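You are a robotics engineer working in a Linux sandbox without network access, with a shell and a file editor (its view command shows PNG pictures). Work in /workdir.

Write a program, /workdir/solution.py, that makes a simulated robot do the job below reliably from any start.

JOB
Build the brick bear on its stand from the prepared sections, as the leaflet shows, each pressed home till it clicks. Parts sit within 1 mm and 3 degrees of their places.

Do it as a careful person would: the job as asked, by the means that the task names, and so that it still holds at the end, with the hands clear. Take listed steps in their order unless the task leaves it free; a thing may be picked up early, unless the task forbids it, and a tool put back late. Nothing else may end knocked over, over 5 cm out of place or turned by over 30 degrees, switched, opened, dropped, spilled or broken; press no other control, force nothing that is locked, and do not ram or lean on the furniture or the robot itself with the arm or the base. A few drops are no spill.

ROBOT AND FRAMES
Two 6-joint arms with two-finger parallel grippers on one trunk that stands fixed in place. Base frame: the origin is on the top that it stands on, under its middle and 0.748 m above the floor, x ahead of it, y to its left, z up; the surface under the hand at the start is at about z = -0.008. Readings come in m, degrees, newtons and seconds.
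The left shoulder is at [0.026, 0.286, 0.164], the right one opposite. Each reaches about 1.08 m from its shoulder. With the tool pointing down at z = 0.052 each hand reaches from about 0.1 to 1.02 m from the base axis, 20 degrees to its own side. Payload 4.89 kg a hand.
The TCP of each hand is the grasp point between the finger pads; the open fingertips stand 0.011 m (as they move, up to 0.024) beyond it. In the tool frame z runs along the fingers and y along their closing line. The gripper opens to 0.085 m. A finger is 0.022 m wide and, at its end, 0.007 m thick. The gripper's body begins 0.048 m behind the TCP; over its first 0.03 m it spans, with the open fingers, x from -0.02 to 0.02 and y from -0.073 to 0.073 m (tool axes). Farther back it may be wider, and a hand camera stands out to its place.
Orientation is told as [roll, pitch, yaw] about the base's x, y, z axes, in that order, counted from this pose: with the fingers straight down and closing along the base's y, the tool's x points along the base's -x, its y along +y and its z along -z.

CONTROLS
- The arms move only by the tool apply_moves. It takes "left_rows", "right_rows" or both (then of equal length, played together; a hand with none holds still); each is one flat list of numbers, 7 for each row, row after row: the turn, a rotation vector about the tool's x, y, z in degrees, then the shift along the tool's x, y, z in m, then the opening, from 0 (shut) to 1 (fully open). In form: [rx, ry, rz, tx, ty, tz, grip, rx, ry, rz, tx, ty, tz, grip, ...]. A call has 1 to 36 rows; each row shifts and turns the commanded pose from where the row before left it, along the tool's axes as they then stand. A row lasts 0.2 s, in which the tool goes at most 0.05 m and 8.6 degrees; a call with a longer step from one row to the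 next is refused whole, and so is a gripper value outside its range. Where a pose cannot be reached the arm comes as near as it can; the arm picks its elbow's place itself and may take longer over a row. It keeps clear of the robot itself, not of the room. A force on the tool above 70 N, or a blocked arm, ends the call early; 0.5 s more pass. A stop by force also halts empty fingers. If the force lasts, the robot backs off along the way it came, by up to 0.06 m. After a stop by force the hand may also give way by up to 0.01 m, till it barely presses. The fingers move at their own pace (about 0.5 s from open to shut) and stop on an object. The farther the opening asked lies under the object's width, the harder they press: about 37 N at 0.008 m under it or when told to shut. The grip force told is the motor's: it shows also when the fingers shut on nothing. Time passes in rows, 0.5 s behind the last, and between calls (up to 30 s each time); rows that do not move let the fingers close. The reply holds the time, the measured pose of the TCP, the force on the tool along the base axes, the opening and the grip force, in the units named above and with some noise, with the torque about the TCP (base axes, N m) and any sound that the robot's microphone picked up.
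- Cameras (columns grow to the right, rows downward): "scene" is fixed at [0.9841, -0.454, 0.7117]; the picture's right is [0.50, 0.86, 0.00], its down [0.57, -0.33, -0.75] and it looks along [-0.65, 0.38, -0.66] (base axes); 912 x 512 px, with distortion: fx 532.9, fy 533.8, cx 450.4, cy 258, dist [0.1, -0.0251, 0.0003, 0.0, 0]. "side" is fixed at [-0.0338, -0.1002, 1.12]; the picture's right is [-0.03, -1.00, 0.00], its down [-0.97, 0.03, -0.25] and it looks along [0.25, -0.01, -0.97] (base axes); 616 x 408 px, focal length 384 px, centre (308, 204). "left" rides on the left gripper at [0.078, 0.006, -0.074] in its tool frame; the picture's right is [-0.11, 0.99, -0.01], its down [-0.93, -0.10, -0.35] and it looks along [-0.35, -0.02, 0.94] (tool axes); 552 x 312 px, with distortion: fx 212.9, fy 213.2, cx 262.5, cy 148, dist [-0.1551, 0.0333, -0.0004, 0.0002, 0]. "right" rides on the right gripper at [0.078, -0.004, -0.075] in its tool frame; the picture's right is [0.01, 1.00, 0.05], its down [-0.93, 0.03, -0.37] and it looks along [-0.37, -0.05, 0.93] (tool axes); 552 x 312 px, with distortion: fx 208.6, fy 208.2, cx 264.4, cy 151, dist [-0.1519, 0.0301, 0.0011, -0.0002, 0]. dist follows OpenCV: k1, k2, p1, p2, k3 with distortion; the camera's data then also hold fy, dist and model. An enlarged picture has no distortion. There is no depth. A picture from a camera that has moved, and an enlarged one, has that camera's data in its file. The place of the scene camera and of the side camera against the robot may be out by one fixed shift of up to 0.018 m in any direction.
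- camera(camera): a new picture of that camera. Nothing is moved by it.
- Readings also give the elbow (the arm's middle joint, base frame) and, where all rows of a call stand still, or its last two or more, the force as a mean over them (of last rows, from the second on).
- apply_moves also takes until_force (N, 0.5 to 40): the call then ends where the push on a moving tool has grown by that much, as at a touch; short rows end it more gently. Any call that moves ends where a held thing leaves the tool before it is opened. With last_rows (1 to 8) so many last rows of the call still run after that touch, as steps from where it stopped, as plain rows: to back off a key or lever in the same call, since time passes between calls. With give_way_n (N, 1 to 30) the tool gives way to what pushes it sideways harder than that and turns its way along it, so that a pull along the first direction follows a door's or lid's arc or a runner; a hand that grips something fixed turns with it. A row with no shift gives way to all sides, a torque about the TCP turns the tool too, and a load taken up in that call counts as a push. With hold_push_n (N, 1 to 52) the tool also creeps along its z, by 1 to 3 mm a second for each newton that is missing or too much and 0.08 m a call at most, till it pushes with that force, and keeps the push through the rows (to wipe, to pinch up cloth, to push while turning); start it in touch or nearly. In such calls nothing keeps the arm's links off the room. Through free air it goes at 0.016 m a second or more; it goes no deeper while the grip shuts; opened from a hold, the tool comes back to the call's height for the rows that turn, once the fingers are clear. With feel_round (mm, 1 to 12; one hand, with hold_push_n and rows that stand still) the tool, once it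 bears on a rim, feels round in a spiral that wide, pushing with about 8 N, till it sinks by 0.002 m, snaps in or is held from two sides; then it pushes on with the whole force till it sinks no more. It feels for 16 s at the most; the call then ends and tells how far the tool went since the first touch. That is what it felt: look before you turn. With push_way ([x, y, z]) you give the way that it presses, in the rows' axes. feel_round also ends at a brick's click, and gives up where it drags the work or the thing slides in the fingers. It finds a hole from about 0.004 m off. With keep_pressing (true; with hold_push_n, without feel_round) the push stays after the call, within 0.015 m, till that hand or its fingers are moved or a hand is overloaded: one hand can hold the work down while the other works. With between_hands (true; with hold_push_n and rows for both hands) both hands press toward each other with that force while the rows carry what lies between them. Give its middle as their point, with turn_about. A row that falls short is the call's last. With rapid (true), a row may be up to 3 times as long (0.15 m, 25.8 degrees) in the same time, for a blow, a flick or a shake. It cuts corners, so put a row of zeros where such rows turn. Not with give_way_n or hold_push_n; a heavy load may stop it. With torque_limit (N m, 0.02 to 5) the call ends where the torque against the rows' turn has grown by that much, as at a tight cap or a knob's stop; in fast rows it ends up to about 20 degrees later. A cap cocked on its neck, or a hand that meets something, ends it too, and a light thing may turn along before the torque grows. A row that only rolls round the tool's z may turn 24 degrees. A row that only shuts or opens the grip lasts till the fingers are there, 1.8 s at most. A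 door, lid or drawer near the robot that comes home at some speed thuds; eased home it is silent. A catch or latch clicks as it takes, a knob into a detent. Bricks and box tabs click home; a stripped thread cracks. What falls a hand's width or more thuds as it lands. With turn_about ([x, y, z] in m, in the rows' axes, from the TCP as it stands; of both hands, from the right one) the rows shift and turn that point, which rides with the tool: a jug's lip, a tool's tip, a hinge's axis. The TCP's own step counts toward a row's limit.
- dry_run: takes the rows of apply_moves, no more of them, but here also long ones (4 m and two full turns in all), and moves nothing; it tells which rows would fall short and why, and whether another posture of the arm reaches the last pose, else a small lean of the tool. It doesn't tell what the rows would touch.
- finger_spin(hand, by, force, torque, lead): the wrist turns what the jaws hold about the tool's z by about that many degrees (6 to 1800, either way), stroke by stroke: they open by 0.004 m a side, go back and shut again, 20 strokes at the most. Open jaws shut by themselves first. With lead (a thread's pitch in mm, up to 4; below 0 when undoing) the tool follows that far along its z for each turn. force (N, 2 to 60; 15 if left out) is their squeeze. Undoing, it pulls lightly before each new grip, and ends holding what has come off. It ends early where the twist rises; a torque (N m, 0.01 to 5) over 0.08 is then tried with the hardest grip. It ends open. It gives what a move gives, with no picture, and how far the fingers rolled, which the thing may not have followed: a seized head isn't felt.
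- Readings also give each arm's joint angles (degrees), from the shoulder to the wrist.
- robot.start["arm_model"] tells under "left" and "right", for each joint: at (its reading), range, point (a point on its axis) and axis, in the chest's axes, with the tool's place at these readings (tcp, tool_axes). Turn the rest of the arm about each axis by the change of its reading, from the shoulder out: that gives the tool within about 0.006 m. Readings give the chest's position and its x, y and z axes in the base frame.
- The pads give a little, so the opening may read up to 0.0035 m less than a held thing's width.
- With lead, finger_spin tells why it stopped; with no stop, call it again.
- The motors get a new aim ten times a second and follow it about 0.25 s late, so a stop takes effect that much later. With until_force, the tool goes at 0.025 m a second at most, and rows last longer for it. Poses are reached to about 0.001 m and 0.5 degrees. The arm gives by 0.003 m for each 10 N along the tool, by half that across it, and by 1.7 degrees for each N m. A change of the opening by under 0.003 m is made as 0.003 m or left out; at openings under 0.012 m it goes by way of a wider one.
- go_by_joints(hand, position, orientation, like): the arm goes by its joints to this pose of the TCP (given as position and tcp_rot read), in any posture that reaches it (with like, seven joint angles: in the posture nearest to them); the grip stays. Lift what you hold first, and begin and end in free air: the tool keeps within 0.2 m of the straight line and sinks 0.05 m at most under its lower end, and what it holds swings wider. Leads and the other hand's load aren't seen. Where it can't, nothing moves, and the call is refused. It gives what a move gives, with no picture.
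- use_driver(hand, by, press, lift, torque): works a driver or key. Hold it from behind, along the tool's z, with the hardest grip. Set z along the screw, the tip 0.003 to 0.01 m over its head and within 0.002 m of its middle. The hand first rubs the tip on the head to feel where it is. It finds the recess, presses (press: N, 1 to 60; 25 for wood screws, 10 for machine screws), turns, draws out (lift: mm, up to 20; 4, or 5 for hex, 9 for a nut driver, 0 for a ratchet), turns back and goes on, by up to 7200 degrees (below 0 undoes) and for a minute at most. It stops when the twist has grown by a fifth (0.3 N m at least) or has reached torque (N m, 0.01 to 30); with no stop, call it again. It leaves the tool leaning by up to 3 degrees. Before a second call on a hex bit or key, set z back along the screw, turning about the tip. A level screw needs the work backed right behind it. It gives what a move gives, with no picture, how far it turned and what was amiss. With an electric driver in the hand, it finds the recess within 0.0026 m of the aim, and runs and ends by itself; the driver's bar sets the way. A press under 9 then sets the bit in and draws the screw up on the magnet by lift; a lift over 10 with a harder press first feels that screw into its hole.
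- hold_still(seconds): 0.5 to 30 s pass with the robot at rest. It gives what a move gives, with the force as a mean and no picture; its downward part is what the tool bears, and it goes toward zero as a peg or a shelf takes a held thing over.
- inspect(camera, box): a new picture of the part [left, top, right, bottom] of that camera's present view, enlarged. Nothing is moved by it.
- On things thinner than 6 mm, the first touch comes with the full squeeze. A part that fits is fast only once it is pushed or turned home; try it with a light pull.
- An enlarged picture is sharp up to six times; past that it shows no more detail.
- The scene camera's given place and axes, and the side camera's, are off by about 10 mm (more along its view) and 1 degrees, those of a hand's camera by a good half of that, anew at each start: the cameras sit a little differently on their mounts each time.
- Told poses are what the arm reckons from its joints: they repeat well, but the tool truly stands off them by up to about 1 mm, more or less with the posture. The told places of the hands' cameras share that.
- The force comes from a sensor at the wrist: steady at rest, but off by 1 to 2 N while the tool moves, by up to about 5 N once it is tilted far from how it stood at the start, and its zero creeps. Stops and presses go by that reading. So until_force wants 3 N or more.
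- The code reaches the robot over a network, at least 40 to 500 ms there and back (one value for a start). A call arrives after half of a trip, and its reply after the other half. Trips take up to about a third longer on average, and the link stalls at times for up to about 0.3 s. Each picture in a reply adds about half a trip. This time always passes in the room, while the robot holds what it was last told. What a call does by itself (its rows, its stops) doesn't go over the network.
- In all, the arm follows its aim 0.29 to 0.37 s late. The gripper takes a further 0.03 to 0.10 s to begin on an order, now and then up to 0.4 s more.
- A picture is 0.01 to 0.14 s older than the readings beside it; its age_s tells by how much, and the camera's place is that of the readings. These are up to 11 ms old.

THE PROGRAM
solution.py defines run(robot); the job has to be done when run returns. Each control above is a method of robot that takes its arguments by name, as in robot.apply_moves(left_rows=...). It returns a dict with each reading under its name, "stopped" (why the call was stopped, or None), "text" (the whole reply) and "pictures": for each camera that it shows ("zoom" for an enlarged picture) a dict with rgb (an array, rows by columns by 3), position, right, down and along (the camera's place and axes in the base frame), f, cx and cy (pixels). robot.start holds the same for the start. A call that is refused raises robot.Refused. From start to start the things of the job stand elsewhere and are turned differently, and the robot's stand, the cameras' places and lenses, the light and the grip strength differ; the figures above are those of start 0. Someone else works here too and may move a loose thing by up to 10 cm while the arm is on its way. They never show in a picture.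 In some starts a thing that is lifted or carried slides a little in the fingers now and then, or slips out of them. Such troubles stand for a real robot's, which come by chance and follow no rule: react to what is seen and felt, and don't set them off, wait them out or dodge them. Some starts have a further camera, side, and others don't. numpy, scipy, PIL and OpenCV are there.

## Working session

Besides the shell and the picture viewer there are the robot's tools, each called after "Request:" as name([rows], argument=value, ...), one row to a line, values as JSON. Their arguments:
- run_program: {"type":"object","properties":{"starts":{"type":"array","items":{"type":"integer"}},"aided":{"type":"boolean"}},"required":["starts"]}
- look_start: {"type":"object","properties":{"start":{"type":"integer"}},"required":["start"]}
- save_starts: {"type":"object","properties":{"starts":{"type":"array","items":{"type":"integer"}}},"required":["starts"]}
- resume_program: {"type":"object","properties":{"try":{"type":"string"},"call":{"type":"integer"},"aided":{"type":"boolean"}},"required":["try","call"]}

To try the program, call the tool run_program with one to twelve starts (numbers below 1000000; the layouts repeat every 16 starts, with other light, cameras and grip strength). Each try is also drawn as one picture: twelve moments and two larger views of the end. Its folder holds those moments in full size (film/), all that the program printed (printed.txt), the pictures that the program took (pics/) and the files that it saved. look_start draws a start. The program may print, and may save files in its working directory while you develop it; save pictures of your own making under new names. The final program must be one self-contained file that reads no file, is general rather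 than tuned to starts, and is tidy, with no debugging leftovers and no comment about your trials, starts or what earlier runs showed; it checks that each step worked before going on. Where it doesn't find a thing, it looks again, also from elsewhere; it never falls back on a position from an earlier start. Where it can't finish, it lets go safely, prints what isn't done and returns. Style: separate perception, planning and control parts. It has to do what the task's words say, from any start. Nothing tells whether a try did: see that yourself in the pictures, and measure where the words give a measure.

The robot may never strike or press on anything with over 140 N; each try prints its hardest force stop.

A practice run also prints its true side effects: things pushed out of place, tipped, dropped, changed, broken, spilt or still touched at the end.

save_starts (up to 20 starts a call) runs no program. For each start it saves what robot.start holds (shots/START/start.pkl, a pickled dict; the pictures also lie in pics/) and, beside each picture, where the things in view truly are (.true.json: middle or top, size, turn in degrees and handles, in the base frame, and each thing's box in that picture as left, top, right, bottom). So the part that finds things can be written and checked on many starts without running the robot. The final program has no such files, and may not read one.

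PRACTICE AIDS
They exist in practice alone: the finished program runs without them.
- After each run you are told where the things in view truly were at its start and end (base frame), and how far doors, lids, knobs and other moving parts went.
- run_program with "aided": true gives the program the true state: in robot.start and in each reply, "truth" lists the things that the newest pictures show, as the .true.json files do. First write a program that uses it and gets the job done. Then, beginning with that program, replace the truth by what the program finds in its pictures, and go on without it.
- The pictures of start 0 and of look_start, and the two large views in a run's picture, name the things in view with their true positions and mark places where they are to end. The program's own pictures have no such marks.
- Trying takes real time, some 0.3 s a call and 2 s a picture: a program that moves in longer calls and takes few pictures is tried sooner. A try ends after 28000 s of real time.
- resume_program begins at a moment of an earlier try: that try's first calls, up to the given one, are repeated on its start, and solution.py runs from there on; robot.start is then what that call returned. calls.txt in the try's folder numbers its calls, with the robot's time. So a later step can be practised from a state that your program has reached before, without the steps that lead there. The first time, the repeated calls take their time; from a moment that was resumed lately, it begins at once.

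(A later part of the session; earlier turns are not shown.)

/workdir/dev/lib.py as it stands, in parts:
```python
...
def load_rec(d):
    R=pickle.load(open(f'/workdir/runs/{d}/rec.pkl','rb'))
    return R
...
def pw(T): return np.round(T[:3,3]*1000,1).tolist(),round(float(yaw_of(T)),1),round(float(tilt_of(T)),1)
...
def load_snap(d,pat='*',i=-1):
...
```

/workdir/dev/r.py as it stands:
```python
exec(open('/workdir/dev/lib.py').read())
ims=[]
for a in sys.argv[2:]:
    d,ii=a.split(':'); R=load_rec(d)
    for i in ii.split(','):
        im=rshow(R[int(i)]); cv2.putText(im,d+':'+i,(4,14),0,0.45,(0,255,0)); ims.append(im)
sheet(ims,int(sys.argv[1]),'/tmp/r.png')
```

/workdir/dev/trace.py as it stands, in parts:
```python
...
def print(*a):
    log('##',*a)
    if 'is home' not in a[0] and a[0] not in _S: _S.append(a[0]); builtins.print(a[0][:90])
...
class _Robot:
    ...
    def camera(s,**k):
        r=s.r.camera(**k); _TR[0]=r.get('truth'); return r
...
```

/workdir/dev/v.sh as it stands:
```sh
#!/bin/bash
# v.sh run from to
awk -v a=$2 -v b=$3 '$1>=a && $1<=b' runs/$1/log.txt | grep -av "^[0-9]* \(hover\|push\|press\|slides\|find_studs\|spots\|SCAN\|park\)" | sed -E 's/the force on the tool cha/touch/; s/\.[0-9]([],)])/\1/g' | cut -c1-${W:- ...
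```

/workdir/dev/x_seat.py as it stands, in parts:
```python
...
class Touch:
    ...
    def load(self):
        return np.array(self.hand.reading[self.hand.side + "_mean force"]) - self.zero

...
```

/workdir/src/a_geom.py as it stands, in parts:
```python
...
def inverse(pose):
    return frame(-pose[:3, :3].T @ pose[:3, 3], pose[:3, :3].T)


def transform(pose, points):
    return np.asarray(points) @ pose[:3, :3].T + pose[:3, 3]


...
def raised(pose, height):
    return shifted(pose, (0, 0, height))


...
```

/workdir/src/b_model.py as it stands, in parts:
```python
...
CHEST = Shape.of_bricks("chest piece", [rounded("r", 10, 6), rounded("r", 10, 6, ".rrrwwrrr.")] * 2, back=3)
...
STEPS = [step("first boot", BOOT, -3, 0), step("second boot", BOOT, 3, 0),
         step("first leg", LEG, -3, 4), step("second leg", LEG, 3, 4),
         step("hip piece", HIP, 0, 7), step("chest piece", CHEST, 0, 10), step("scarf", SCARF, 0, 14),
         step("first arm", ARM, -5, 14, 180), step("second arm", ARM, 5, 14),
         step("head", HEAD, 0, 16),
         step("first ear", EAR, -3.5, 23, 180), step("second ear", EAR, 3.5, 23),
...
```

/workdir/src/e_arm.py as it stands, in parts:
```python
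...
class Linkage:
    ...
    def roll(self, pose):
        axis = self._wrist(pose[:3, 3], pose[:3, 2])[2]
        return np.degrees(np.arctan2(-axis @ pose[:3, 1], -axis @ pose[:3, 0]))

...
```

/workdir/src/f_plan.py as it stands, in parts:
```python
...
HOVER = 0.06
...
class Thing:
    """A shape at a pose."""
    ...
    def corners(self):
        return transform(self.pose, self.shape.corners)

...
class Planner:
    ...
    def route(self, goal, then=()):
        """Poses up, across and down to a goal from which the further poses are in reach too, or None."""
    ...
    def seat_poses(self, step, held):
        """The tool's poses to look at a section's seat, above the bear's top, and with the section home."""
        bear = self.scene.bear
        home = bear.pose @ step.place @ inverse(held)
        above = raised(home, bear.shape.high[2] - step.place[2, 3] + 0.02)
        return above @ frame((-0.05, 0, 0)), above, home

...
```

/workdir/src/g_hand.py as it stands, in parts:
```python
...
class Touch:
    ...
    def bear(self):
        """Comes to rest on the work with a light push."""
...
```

```bash
cd /workdir && awk '$1>=950 && $1<=972' runs/033_start10/log.txt | cut -c1-110; grep -ah " inhand" runs/02[5789]_*/log.txt runs/03*/log.txt | tr -d '[]' | awk '{n++; if ($4^2+$6^2>2.5 || $8^2>6) {printf "(%.0f %.0f %.0f) ", $4,$6,$8; k++}} END {print k"/"n}'; python3 dev/r.py 3 033_start3:66,67,68,69,70,72; ls runs/032_start6/film; sed -n '/^ *5[0-9][0-9]/p' runs/032_start6/calls.txt | awk '$0 ~ / 8[45][0-9]\./' | cut -c1-150
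```

```text
950 push [ 0.05 0.48 -0.2 ] [ 0.1 0.1 -0.03] [1.33 0.03 5.85]
952 push [ 0.05 0.48 -0.3 ] [ 0.1 0.1 -0.03] [ 2.22 -2.1 11.45]
954 push [ 0.11 0.35 -0.3 ] [ 0.3 0.2 -0.03] [ 1.58 1.2 16.09]
956 push [ 0.14 0.44 -0.4 ] [ 0.1 0.3 -0.03] [ 1.72 -2.76 21.94]
957 push [ 0.46 0.43 -0.4 ] [0.4 0.4 0.06] [ 1.63 0.03 26.74]
959 push [ 0.37 0.47 -0.4 ] [0.4 0.4 0.06] [ 2.3 -0.43 31.85]
961 push [ 0.43 0.34 -0.7 ] [0.5 0.5 0.06] [ 0.96 -0.12 36.96]
962 ! left row 4 the force on the tool pas None [-1.01 0.18 41.54] [348.9, 216.2, 100.3]
964 TAMPED False 1
966 SECTION (np.float64(0.8134777996297431), (np.float64(0.0005573224181759843), np.float64(0.5230345922392414
966 ## The hip piece is home.
966 STEP chest piece
966 PICK left chest piece ([395.5, -84.7, -4.8], -93.4, 0.0) roll -50 lean 0 2
972 id 70 [395.0, -92.0] 1 0 ('chest piece', ([394.9, -84.2, -5.6], -93.3, 0.0), '0.91 3.08') true d1 t0
(0 -5 -0) (0 -4 1) (0 -4 -1) (0 -11 1) (-0 -2 -1) (0 -4 -1) (-1 -2 1) (-0 -4 -0) (-0 -2 -0) (-0 -2 -1) (-0 -3 -1) (0 -4 -1) (2 -1 -1) (-0 -5 -0) (-0 -3 -0) (-0 -4 4) (-0 -6 -0) (0 -6 -0) (0 -3 -0) (-0 -5 -0) (0 -6 -1) (-2 -7 -1) (-1 2 1) (0 -2 1) (-0 -5 -1) (-0 -5 -1) (1 -7 0) (5 -11 -31) (-0 -5 0) (0 -4 -0) (0 -2 -1) (-5 -8 -2) (2 -4 5) (-2 2 -4) (0 -2 1) (0 -6 -0) (-0 -6 0) (-1 -7 -5) (-9 -13 57) (-0 -3 0) (0 -3 -1) (0 -4 -0) (-0 -7 -1) (-0 -5 -0) (-0 -6 -1) (-0 -6 -0) (2 -5 -0) (0 -3 3) (-9 -2 46) (9 -9 -60) (-0 -5 0) (0 -4 0) (0 -6 -1) (0 -12 1) (-2 -0 -0) (0 -3 -0) (1 -4 7) (-0 -4 -0) (-0 -4 -1) (12 -10 -7) (-12 -5 40) (3 -18 -2) 62/1402
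00_0s.png
01_60s.png
02_120s.png
03_203s.png
04_318s.png
05_495s.png
06_752s.png
07_931s.png
08_1150s.png
09_1417s.png
10_1748s.png
11_2052s.png
525 840.0 s dry_run
526 840.2 s dry_run
527 845.7 s apply_moves
528 848.6 s apply_moves
529 853.4 s apply_moves
530 855.0 s apply_moves
531 856.3 s apply_moves
532 856.4 s dry_run
533 856.5 s dry_run
534 856.7 s dry_run
535 856.8 s dry_run
```

View /tmp/r.png

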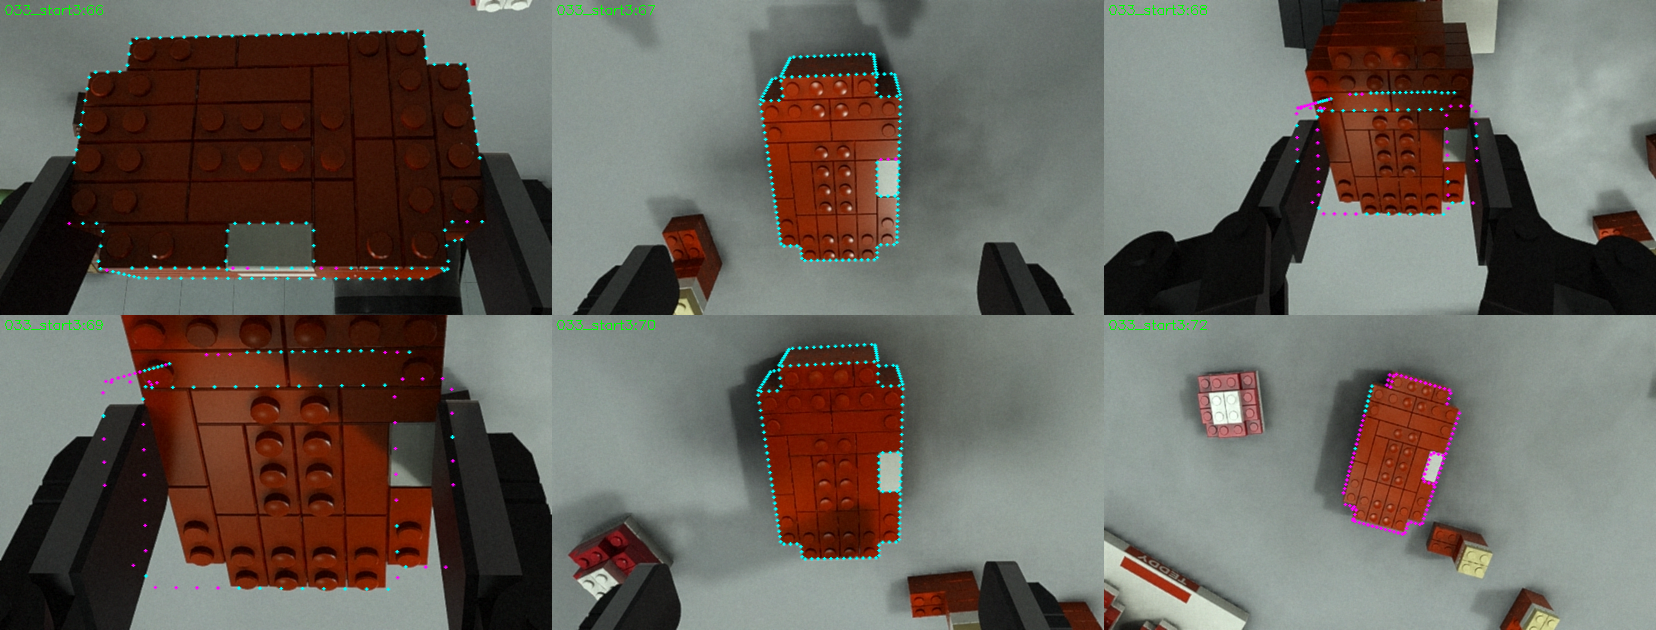

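```bash
cd /workdir && for f in runs/02[789]_*/log.txt runs/03*/log.txt; do grep -a " inhand" $f | tr -d '[]' | awk -v f=$f '$8^2>400 || $6<-9.5 {print f,$1}'; done | while read f t; do r=$(echo $f | cut -d/ -f2); echo "= $r"; W=100 dev/v.sh $r $((t-24)) $t | grep -av " id \|socket\|##\|STEP\|TAMP"; awk -v t=$t '$1>t' $f | grep -a -m1 " bear "; done
```

```text
= 028_start0
686 inhand 46 [ 0.15 -0.02 -11.12 -0.1 1.2 -0.16]
727 bear [ 0.32 -0.2 -0.16 -0. 0. -0.24] 0.84
= 032_start0
325 DROP boot [244, -132, 51] None
334 inhand 34 [-0.65 0.07 -0.07 0. -0.01 -0.68]
334 putplan (([379, -20, 15], 90), 0, 0)
342 ! left row 11 touch None [ 0.5 -0.3 2] [379, -20, 35]
344 inhand 35 [ 5.13 -0.11 -10.66 0.41 -30.93 -0.04]
344 putplan (([240, 246, 23], 90), 31, 0)
386 bear [ 0.22 -0.38 0.19 0. 0. 0.06] 0.93
= 033_start0
408 PUT right ([220, 240, -8], 89, 0)
408 PICK right boot ([286, 6, -8], 31, 0) roll -14 lean 0 2
422 DROP boot [244, -132, 52] None
431 inhand 51 [ -8.67 -0.05 -12.69 0.01 56.9 -0. ]
431 putplan (([380, -0, 33], 90), 35, 22)
468 bear [-0.36 0.11 0.11 0.01 0.01 -0.18] 0.88
= 033_start3
206 ! right row 18 touch None [ 0.2 -0.2 1. ] [360, 83, 16]
209 PUT right ([359, 100, -9], -90, 0)
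209 PICK right hip piece ([181, -393, -9], -173, 0) roll 22 lean 35 0
215 confirm (([180, -392, -9], -173, 0), '0.63 1.00')
224 inhand 29 [-8.91 -0.51 -1.76 -0.16 45.83 -0.31]
224 putplan (([259, 122, 32], 90), 55, 26)
341 bear [-0.25 -0.47 -0.07 -0. 0.01 -0.01] 0.87
= 033_start3
961 PUT left ([319, 80, -8], -179, 0)
961 PICK left chest piece ([319, 80, -8], -179, 0) roll 35 lean 0 2
983 ! left None pop, pop [1.27 1.95 5.16]
983 inhand 68 [ 9.06 0.51 -9.21 -0.12 -60.24 0.03]
1079 bear [0.48 0.78 0. 0. 0. 0.44] 0.11
= 033_start3
1431 ! left row 18 touch None [ 0.2 -0.6 2] [320, 79, 20]
1434 PUT left ([319, 79, -8], 89, 0)
1434 PICK left chest piece ([319, 79, -8], 89, 0) roll -56 lean 0 2
1454 inhand 152 [ 0.43 0.25 -11.83 -0.12 1.46 -0.03]
1490 bear [-1.18 0.94 -0.03 -0. 0. 0.92] 0.14
= 033_start6
1782 inhand 111 [ 0.04 -0. -0.03 0. 0. -0. ]
1782 bear [-0.31 -0.13 0.18 -0.01 -0. 0.28] 0.71
1786 inhand 112 [11.87 -0.01 -9.9 0. -6.78 -0. ]
1826 bear [ 0.07 0.1 0.16 -0.01 -0. -0.04] 0.72
= 033_start9
338 DROP boot [177, 144, 54] None
345 inhand 33 [-12.09 0.18 -5.16 0.06 40.16 -0.06]
345 putplan (([219, -51, 27], 90), 35, 5)
394 bear [-0.29 -0.55 0. 0.01 0.01 0.01] 0.87
= 033_start9
1480 PICK right arm ([320, -60, -5], 179, 0) roll -36 lean 0 1
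1495 DROP arm [165, 131, 159] None
1503 inhand 83 [ 2.75 0.39 -17.71 -0.15 -2.04 0.02]
1503 putplan (([359, -37, 39], -90), 2, 0)
1540 bear [ 0.13 -0.67 -0.54 0.01 0.02 -0.06] 0.79
```

```bash
cd /workdir && awk '$2>966 && $2<990' runs/033_start3/calls.txt | tr '\n' ';'; ls runs/033_start3/film | tr '\n' ' '; awk '$1>=961 && $1<=984' runs/033_start3/log.txt | cut -c1-100; python3 - <<'EOF'
exec(open('/workdir/dev/lib.py').read())
R=load_rec('033_start3'); print([pw(R[i]['tool']) for i in(68,69)])
b=load_snap('033_start3','05_*',1); sc=b.scene; sc.parts=[p for p in sc.parts if p.shape is not CHEST]; h=b.crew.hands[0]
print(pw(sc.bear.pose),sc.bear.corners[:,2].max())
held=R[68]['held']; h.load=Thing(CHEST,held); h.aim=raised(R[67]['result'][1]@inverse(held),HOVER); h.opening=0; h.reading=dict(h.reading,left_gripper_width=.048)
P=h.plan.route(h.plan.seat_poses(STEPS[5],held)[0])
for p in P: print(pw(p)[:2],round(h.linkage.roll(p)),round(transform(p,h.load.corners)[:,2].min()*1000))
for t in R[67]['truth']+R[70]['truth']:
    if 'hip' in t['name'] or 'boot' in t['name']: print(t['name'],t['centre'],t['yaw'])
EOF
```

```text
600 968.2 s apply_moves;601 968.2 s inspect;602 972.7 s apply_moves;603 975.5 s apply_moves;604 976.6 s apply_moves;605 978.2 s apply_moves;606 980.0 s apply_moves;607 980.2 s dry_run;608 983.4 s apply_moves;609 983.5 s inspect;610 986.7 s apply_moves;611 986.8 s inspect;612 988.8 s dry_run;613 989.0 s dry_run;00_0s.png 01_61s.png 02_104s.png 03_186s.png 04_262s.png 05_405s.png 06_560s.png 07_811s.png 08_951s.png 09_1170s.png 10_1367s.png 11_1627s.png 961 PUT left ([319.9, 80.4, -8.9], -179.8, 0.0)
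961 PICK left chest piece ([319.9, 80.4, -8.9], -179.8, 0.0) roll 35 lean 0 2
968 id 67 [327.0, 80.0] 1 1 ('chest piece', ([319.5, 80.7, -9.4], -179.7, 0.0), '0.90 2.90') true d1
968 socket 0.00 180
983 ! left None pop, pop [1.27 1.95 5.16]
983 inhand 68 [ 9.06 0.51 -9.21 -0.12 -60.24 0.03]
983 ## Setback: the chest piece slid in the fingers.
[([239.8, -136.3, 117.0], 168.7, 179.5), ([239.8, -135.2, 134.4], 168.8, 179.6)]
([191.0, -125.4, -8.9], 168.9, 0.0) 0.07105691530060751
([319.5, 80.6, 94.8], -179.7) 35 71
([319.5, 80.6, 114.8], -179.7) 35 91
([306.2, 44.7, 114.9], 177.4) 37 91
([293.0, 8.7, 115.0], 174.9) 39 91
([279.7, -27.2, 115.0], 172.9) 41 91
([266.5, -63.2, 115.1], 171.2) 43 91
([253.2, -99.1, 115.2], 169.9) 45 91
([240.0, -135.1, 115.3], 168.9) 48 91
([240.0, -135.1, 115.3], 168.9) 48 91
brick bear boot [0.169, -0.113, 0.02] 169.0
brick bear boot [0.216, -0.122, 0.02] 169.0
brick bear hip piece [0.191, -0.125, 0.062] 169.0
brick bear boot [0.165, -0.121, 0.023] 164.0
brick bear boot [0.211, -0.134, 0.022] 164.0
brick bear hip piece [0.185, -0.139, 0.063] 164.0
```

```bash
cd /workdir; cat > solution.py <<'EOF'
def run(robot):
    for k in ("left_joint angles","left_elbow","left_position","left_tcp_rot","right_joint angles","stopped"): print(k,robot.start[k])
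    robot.camera(camera="scene")
EOF
awk '$1>=1268 && $1<=1277' runs/033_start0/log.txt | cut -c1-120; tail -5 runs/033_start0/log.txt | cut -c1-120
```

```text
1270 PUT right ([319.9, 186.1, 16.0], -179.8, 90.0)
1270 park right
1274 ## Setback: the right arm has no free way.
1276 STEP scarf
1276 park right
1352 ## Setback: the right arm fell short.
1353 ## Setback: the right arm fell short.
1353 ## Giving up: there were too many setbacks in a row.
1353 ## Not done: scarf, first arm, second arm, head, first ear, second ear, hat.
1353 cpu 139.275740626
```

Request:
resume_program(try="032_start6", call=529)

```text
start 6: the program ran to its end; ended at 854 s after 1 calls; force stops 0; side effects: bear leg0 is still touched; picture: runs/034_start6/film.png
truly, at the start (base frame, m): weighted stand middle [0.335, -0.011, 0.004], turned -178.0 degrees; brick bear boot middle [0.129, 0.255, 0.008], turned -109.0 degrees; brick bear boot middle [0.48, -0.154, 0.008], turned 175.0 degrees; brick bear leg middle [0.192, -0.331, 0.005], turned -175.0 degrees; brick bear leg middle [0.393, -0.165, 0.005], turned 178.0 degrees; brick bear hip piece middle [0.411, -0.339, 0.005], turned -34.0 degrees; brick bear chest piece middle [0.492, 0.078, 0.008], turned 165.0 degrees; brick bear scarf middle [0.482, -0.011, 0.002], turned 158.0 degrees; brick bear arm middle [0.319, 0.109, 0.014], turned 124.0 degrees; brick bear arm middle [0.189, 0.19, 0.014], turned -92.0 degrees; brick bear head middle [0.399, 0.218, 0.018], turned -178.0 degrees; brick bear ear middle [0.434, 0.404, 0.004], turned -77.0 degrees; brick bear ear middle [0.277, 0.068, 0.004], turned -154.0 degrees; brick bear hat middle [0.39, 0.324, 0.008], turned 31.0 degrees; leaflet middle [0.648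, 0.097, 0.126], turned -90.0 degrees
truly, at the end (base frame, m): weighted stand middle [0.335, -0.011, 0.004], turned -178.0 degrees; brick bear boot middle [0.359, -0.002, 0.024], turned -178.0 degrees; brick bear boot middle [0.311, -0.004, 0.025], turned -178.0 degrees; brick bear leg middle [0.44, -0.164, 0.034], turned -90.0 degrees; brick bear leg middle [0.359, -0.01, 0.047], turned -178.0 degrees; brick bear hip piece middle [0.411, -0.339, 0.005], turned -34.0 degrees; brick bear chest piece middle [0.492, 0.078, 0.008], turned 165.0 degrees; brick bear scarf middle [0.484, -0.011, 0.002], turned 162.0 degrees; brick bear arm middle [0.319, 0.109, 0.014], turned 124.0 degrees; brick bear arm middle [0.189, 0.19, 0.014], turned -92.0 degrees; brick bear head middle [0.399, 0.218, 0.018], turned -178.0 degrees; brick bear ear middle [0.434, 0.404, 0.004], turned -77.0 degrees; brick bear ear middle [0.281, 0.2, 0.004], turned 180.0 degrees; brick bear hat middle [0.39, 0.324, 0.008], turned 31.0 degrees; leaflet middle [0.648, 0.097, 0.126], turned -90.0 degrees
left_joint angles [61.5, 46.8, 0.0, 102.9, 184.8, 135.9, -133.2]
left_elbow [0.202, 0.144, 0.455]
left_position [0.4227, -0.1636, 0.0354]
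left_tcp_rot [1.5, 55.3, -178.7]
right_joint angles [-161.0, -20.6, 0.0, 74.7, 54.3, 90.0, 52.7]
stopped stopped in row 17 (left hand): the arm was blocked (forearm on something outside); the commanded pose is now the measured one
```

```bash
cd /workdir && cat src/*.py > solution.py && wc src/*.py && ls runs | tail -20
```

```text
   139    464   4111 src/a_geom.py
   207   1333  10683 src/b_model.py
   243   1491  12445 src/c_fit.py
   333   2284  18491 src/d_find.py
   125    835   6452 src/e_arm.py
   323   2041  16966 src/f_plan.py
   252   1317  11375 src/g_hand.py
   191    926   9215 src/h_look.py
   341   1829  17276 src/i_build.py
  2154  12520 107014 total
031_start12
031_start2
031_start7
032_start0
032_start1
032_start2
032_start4
032_start5
032_start6
032_start8
032_start9
033_start0
033_start10
033_start11
033_start3
033_start5
033_start6
033_start7
033_start9
034_start6
```

```bash
cd /workdir && cat src/f_plan.py
```

```text
# ======================================================================================
# Planning: what stands where, grasps and routes
# ======================================================================================

HOVER = 0.06
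LEANS = (0, 18, -18, 35, -35, 55)  # about the closing line; the camera allows less on its side

# Grasps from above: the turn of the closing line from the shape's y, the middle, the fingertips' height, the width.
SEAT_GRASPS = {BOOT: (0, 0, -8, 3, 48), LEG: (0, 0, 0, 3.5, 32), HIP: (0, 0, 0, 3, 48), CHEST: (0, 0, 0, 3, 48),
               SCARF: (90, 0, 0, 3.2, 48), ARM: (0, -2.5, 0, 3.2, 16), HEAD: (0, 0, 0, 28.8, 48),
               EAR: (0, -3, 0, 3.5, 16), HAT: (0, 0, 0, 3, 32)}
# Where shut fingers press on a section if not on the studs in its middle: over the joint, where it overhangs.
TAMP_SPOTS = {ARM: (-13 * MM, 0, 2 * COURSE), EAR: (-4 * MM, 0, 3 * COURSE), HAT: (0, 0, 4 * COURSE)}


@dataclass(eq=False)
class Thing:
    """A shape at a pose."""
    shape: object
    pose: np.ndarray

    @property
    def corners(self):
        return transform(self.pose, self.shape.corners)

    @property
    def middle(self):
        return transform(self.pose, self.shape.middle)

    def stands_at(self, level):
        return tilt_of(self.pose) < 2 and abs(self.pose[2, 3] - level) < 3 * MM

    def like_poses(self):
        pace = 360 // self.shape.symmetry if tilt_of(self.pose) < 2 else 360
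        return [turned(self.pose, angle) for angle in range(0, 360, pace)]


class Leaflet:
    """The sheet that leans back from its foot line, with its prop, as a flight of boxes."""

    def __init__(self, width):
        half, heights = width / 2 + 0.02, np.linspace(0, 0.67 * width, 21)
        self.boxes = np.array([[(0.6 * low - 0.006, -half, 0), (0.5 * width, half, high + 0.01)]
                               for low, high in zip(heights, heights[1:])])


class Scene:
    """What is known of the table and of the things on it.

    The upset shapes are those that may no longer stand upright, each with the point where it was last seen.
    """

    def __init__(self):
        self.level, self.parts, self.bear, self.leaflet, self.rough, self.upset = 0.0, [], None, None, [], {}

    def things(self, without=()):
        return [thing for thing in (*self.parts, self.bear, self.leaflet) if thing and thing not in without]

    def solids(self, margin=0.0, without=()):
        return [(grown(POST, margin), np.eye(4))] + [(grown(thing.shape.boxes, margin), thing.pose)
                                                     for thing in self.things(without)]

    def loose(self, shape):
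        return [part for part in self.parts if part.shape is shape]

    def doubt(self, thing):
        self.upset[thing.shape] = np.append(thing.middle[:2], self.level)

    def relevel(self, level):
        for thing in self.things():
            thing.pose = raised(thing.pose, level - self.level)
        self.level = level

    def before_step(self, index):
        """The scene as it will be when the steps before the given one are done."""
        later = Scene()
        later.level, later.leaflet, later.bear = self.level, self.leaflet, Thing(bear_after(index), self.bear.pose)
        later.parts = [part for part in self.parts if any(step.shape is part.shape for step in STEPS[index:])]
        return later

    def standing(self, view, pose):
        """An upright pose, moved along the line of sight until it stands on the table."""
        eye = view.pose[:3, 3]
        sight = pose[:3, 3] - eye
        return frame(eye + sight * (self.level - eye[2]) / sight[2], turn("z", yaw_of(pose)))

    def sighted(self, shape, pose, view):
        if view.mount.gauged or tilt_of(pose) > 20:
            return Thing(shape, pose)
        thing = Thing(shape, self.standing(view, pose))
        self.rough.append((thing, view, inverse(view.pose) @ pose))
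        return thing

    def note(self, body):
        thing = self.sighted(body.shape, body.pose, body.views[0])
        if isinstance(body.shape, Assembly):
            self.bear = thing
        else:
            same = body.shape.radius if body.shape in self.upset else 0.04
            self.parts = [part for part in self.parts if np.linalg.norm(part.middle - thing.middle)
                          > (same if part.shape is thing.shape else 0.015)] + [thing]
        return thing

    def note_leaflet(self, view, ends):
        x, y, _ = ends[1] - ends[0]
        pose = frame(ends.mean(axis=0), turn("z", np.degrees(np.arctan2(-x, y))))
        self.leaflet = self.sighted(Leaflet(np.hypot(x, y)), pose, view)

    def regauge(self):
        """Corrects what was seen before the table's level and the camera's mount were known."""
        for thing, view, seen in self.rough:
            thing.pose = self.standing(view, view.pose @ seen)
        self.rough = [(thing, view, seen) for thing, view, seen in self.rough if not view.mount.gauged]

    def touches(self, balls, margin, without=()):
        for boxes, pose in self.solids(without=without):
            points, reach = transform(inverse(pose), balls[:, :3]), balls[:, 3] + margin
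            near = box_distance(points, boxes.min(axis=(0, 1)), boxes.max(axis=(0, 1))) <= reach
            if (box_distance(points[near, None], boxes[:, 0], boxes[:, 1]) <= reach[near, None]).any():
                return True
        return (balls[:, 2] - balls[:, 3]).min() < self.level + 0.5 * MM

    def free_spots(self):
        """Spots of the table between the two arms, the roomiest first."""
        spots = np.array(list(itertools.product(np.arange(0.2, 0.5, 0.02), np.arange(-0.26, 0.27, 0.02), [self.level])))
        room = np.full(len(spots), 1.0)
        for thing in self.things():
            boxes = thing.shape.boxes
            distance = box_distance(transform(inverse(thing.pose), spots), boxes.min(axis=(0, 1)), boxes.max(axis=(0, 1)))
            room = np.minimum(room, distance / (0.07 if thing in self.parts else 0.11))
        order = np.argsort(np.linalg.norm(spots[:, :2] - spots[:, :2].mean(axis=0), axis=1) - room)
        return spots[order[room[order] > 0.5]]


@dataclass(eq=False)
class Grasp:
    """The tool's pose in the axes of the shape that it takes, the width between the pads, and how poor the hold is."""
    tool: np.ndarray
    width: float
    cost: float = 0.0


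def grasps_from_above(angle, x, y, tips, width):
    return [Grasp(raised(tool_down(np.array([x, y, tips]) * MM, angle + flip), tip_reach(width * MM)), width * MM)
            for flip in (0, 180)]


def pinch(shape, tips):
    """The grasp with the fingertips at a pose in a shape's axes, or None if the pads would not bear on it squarely."""
    points = transform(inverse(tips), shape.skin)
    points = points[(np.abs(points[:, 0]) < FINGER_WIDTH / 2) & (-36 * MM < points[:, 2]) & (points[:, 2] < 0)]
    if not len(points):
        return None
    low, high = points[:, 1].min(), points[:, 1].max()
    one, other = (points[np.abs(points[:, 1] - side) < 0.5 * MM][:, ::2] for side in (low, high))
    shared = np.minimum(one.max(axis=0), other.max(axis=0)) - np.maximum(one.min(axis=0), other.min(axis=0))
    if shared.min() < 3 * MM or shared.max() < 8 * MM or high - low > FULL_OPENING - 4 * MM:
        return None
    return Grasp(tips @ frame((0, (low + high) / 2, -tip_reach(high - low))), high - low)


def setting_leans(shape, held):
    """The tool's leans for setting a held shape down, each with a cost: low if it lands gently and nearly upright."""
    def cost(lean):
        downs = [(turn("y", lean + miss) @ held[:3, :3])[2] for miss in (0, -7, 7)]
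        footings = np.array([shape.footing_from(down) for down in downs])
        return (angle_between(footings, DOWN) + 1.5 * angle_between(footings, downs[0])).max()

    flat = np.degrees(np.arctan2(*(shape.footings @ held[:3, :3].T)[:, ::2].T))
    return sorted((cost(lean), lean) for lean in {*LEANS, *np.clip(np.round(-flat), min(LEANS), max(LEANS))})


def moving_grasps(part):
    """All grasps by which a part can be moved; those from which it can be tipped toward upright cost least."""
    low, high = part.corners[:, 2].min(), part.corners[:, 2].max()
    axes, grasps = list(part.pose[:3, :3].T), []
    if abs(part.pose[2, :2]).min() > 0.3:
        axes.append(unit(np.cross(part.pose[:3, 2], DOWN)))
    for closing, lean in itertools.product([side * axis for axis in axes for side in (1, -1)], LEANS):
        if abs(closing[2]) > 0.6:
            continue
        across = unit(np.cross(closing, DOWN))
        rotation = np.column_stack([across, closing, np.cross(across, closing)]) @ turn("y", lean)
        landing, _ = setting_leans(part.shape, frame(rotation=rotation.T) @ part.pose)[0]
        cost = 0.03 * landing + abs(closing[2]) + 0.5 * abs(closing @ part.pose[:3, 2])
        lift = FINGER_WIDTH / 2 * abs(rotation[2, 0])
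        for aside, height in itertools.product((0, 10, -10, 20, -20), (max(low + 3 * MM, high - 0.024), high - 0.012)):
            position = np.append((part.middle + aside * MM * across)[:2], max(height, low + 3 * MM) + lift)
            if grasp := pinch(part.shape, inverse(part.pose) @ frame(position, rotation)):
                grasp.cost = cost + 0.015 * abs(aside) + 15 * (height - high)
                grasps.append(grasp)
    return grasps


class Planner:
    """Finds ways for one hand that keep clear of the scene; the robot's dry run has the last word on reach."""

    def __init__(self, hand, scene):
        self.hand, self.linkage, self.scene = hand, hand.linkage, scene

    def clear(self, poses, margin, opening=None, without=()):
        """Whether the arm, the hand and its load keep off the scene, leaving out the given things."""
        hand = self.hand
        points = hand_points(round(max(hand.opening, hand.width) if opening is None else opening, 3))
        if hand.load and hand.load not in without:
            points = np.vstack([points, transform(hand.load.pose, hand.load.shape.points[::3])])
        links = [self.linkage.balls(pose) for pose in poses]
        if any(balls is None for balls in links):
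            return False
        balls = np.vstack(links + [transform(pose, points) @ np.eye(3, 4) for pose in poses])
        return not self.scene.touches(balls, margin, without)

    def ladder(self, pose):
        """A pose and those straight above it, as far up as the way is free."""
        rungs = [pose]
        for height in (0.04, 0.1, 0.17, 0.25, 0.34):
            if pose[2, 3] + height > 0.5 or not self.clear(self.linkage.way(rungs[-1], raised(pose, height), 0.02), MM):
                break
            rungs.append(raised(pose, height))
        return rungs

    def route(self, goal, then=()):
        """Poses up, across and down to a goal from which the further poses are in reach too, or None."""
        start, way = self.hand.aim, self.linkage.way
        if any(self.linkage.joints(pose) is None for pose in (goal, *then)) or not self.clear([goal], 2 * MM):
            return None
        swings = (True,) if self.linkage.cuts_base(start, goal) else (False, True)
        crossings = sorted(itertools.product(self.ladder(start), self.ladder(goal), swings),
                           key=lambda crossing: crossing[0][2, 3] ** 2 + crossing[1][2, 3] ** 2)
        refused = []
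        for margin, (up, over, swing) in itertools.product((18 * MM, 6 * MM), crossings):
            if (over[2, 3], swing) not in refused and self.clear(way(up, over, 0.02, swing=swing), margin):
                poses = way(start, up) + way(up, over, swing=swing) + way(over, goal)
                if self.hand.reaches(poses, list(then)):
                    return poses
                refused.append((over[2, 3], swing))
                if len(refused) == 5:
                    break
        return None

    def sees(self, pose, part):
        eye, corners = (pose @ self.hand.bracket)[:3, 3], part.corners
        return hidden(corners, eye, self.scene.solids(without=[part])).mean() < 0.25

    def viewpoint(self, point, height, rolls, aside=0.0):
        """A route to a pose from which the camera sees a point, at the first of the rolls that will do."""
        hand, (radius, bearing, _) = self.hand, self.linkage.polar(point)
        for back, extra, roll in itertools.product((0, -0.06, 0.04), (0, 0.04, 0.1), rolls):
            position = self.linkage.around_base(np.clip(radius, 0.32, 0.78), bearing, height + extra)
            pose = self.linkage.pose(position, wrap(roll)) @ frame((back, aside, 0))
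            pixel = hand.lens.project(transform(inverse(pose @ hand.bracket), point))
            if hand.lens.shows(pixel, 0.15 * hand.lens.size) and (route := self.route(pose)):
                return route
        return None

    def opening_for(self, tool, width):
        """How far the fingers can be open on their way down to a grasp, or None if they have no room."""
        way = [raised(tool, height) for height in (0, 0.007, 0.015, 0.03, 0.045, HOVER)]
        openings = [min(width + slack, FULL_OPENING) for slack in (14 * MM, 7 * MM, 4 * MM)]
        return next((opening for opening in openings if self.clear(way, 1.2 * MM, opening)), None)

    def pick(self, parts, grasps):
        """A part and the tool's pose for the best of the grasps on it that the hand can get to, or None."""
        options = [(part, grasp, pose @ grasp.tool) for part in parts for grasp in grasps for pose in part.like_poses()]
        options.sort(key=lambda option: option[1].cost + self.linkage.strain(option[2]))
        barred = []
        for part, grasp, tool in options:
            above = raised(tool, HOVER)
            if (not any(other is part and gap(pose, tool)[1] < 1 for other, pose in barred)
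                    and self.opening_for(tool, grasp.width) and self.sees(above, part)):
                if self.route(above, [tool]):
                    return part, tool
                barred.append((part, tool))
        return None

    def seat_poses(self, step, held):
        """The tool's poses to look at a section's seat, above the bear's top, and with the section home."""
        bear = self.scene.bear
        home = bear.pose @ step.place @ inverse(held)
        above = raised(home, bear.shape.high[2] - step.place[2, 3] + 0.02)
        return above @ frame((-0.05, 0, 0)), above, home

    def tamp_pose(self, step, facing):
        """The tool's pose with its shut fingertips on a section that is home."""
        spot = TAMP_SPOTS.get(step.shape, (0, 0, step.shape.high[2] + STUD_HEIGHT))
        return raised(tool_down(transform(self.scene.bear.pose @ step.place, spot), facing), tip_reach(0))

    def seat_grasps(self, step):
        """The grasps with which this hand could seat a section."""
        grasps = []
        for grasp in grasps_from_above(*SEAT_GRASPS[step.shape]):
            look, above, home = self.seat_poses(step, inverse(grasp.tool))
            if (self.clear([above, home], 3 * MM, grasp.width + 8 * MM, [self.scene.bear, *self.scene.loose(step.shape)])
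                    and abs(self.linkage.roll(home)) < ROLL_LIMIT - 8 and self.route(look, [raised(above, 0.02), home])):
                grasps.append(grasp)
        return grasps

    def room_to_right(self, tool):
        """Whether the load, set down from a pose, would stand upright or could be taken from its top's side."""
        load = self.hand.load
        part = Thing(load.shape, load.shape.settled(tool @ load.pose, self.scene.level))
        above = tool_down(part.middle + (0, 0, tip_reach(0)), heading_of(part.pose[:, 2]))
        return part.stands_at(self.scene.level) or self.clear([turned(above, min(LEANS), "y")], 6 * MM, without=[load])

    def put_down(self, avoid):
        """The tool's pose that sets its load on a free spot, as upright as can be, or None."""
        load, opening = self.hand.load, min(self.hand.width + 14 * MM, FULL_OPENING)
        leans = [lean for _, lean in setting_leans(load.shape, load.pose)]
        spots = [spot for spot in self.scene.free_spots()
                 if all(np.linalg.norm((spot - other)[:2]) > 0.06 for other in avoid)]
        spots = spots[:10] + spots[10:100:5]
        facings = sorted((90, -90), key=lambda facing: abs(wrap(facing - yaw_of(self.hand.aim)))) + [180, 0]
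        corners = np.vstack([load.corners, box_corners(finger_boxes(self.hand.width))])
        for lean, lenient, spot, facing in itertools.product(leans, (False, True), spots, facings):
            tool = turned(tool_down(spot, facing), lean, "y")
            tool = shifted(tool, spot - (*transform(tool, load.middle)[:2], transform(tool, corners)[:, 2].min()))
            way = [raised(tool, height) for height in np.linspace(4 * MM, HOVER, 5)]
            if ((lenient or self.room_to_right(tool)) and self.clear(way, 6 * MM, opening)
                    and self.route(way[-1], way[:1])):
                return tool
        return None
```

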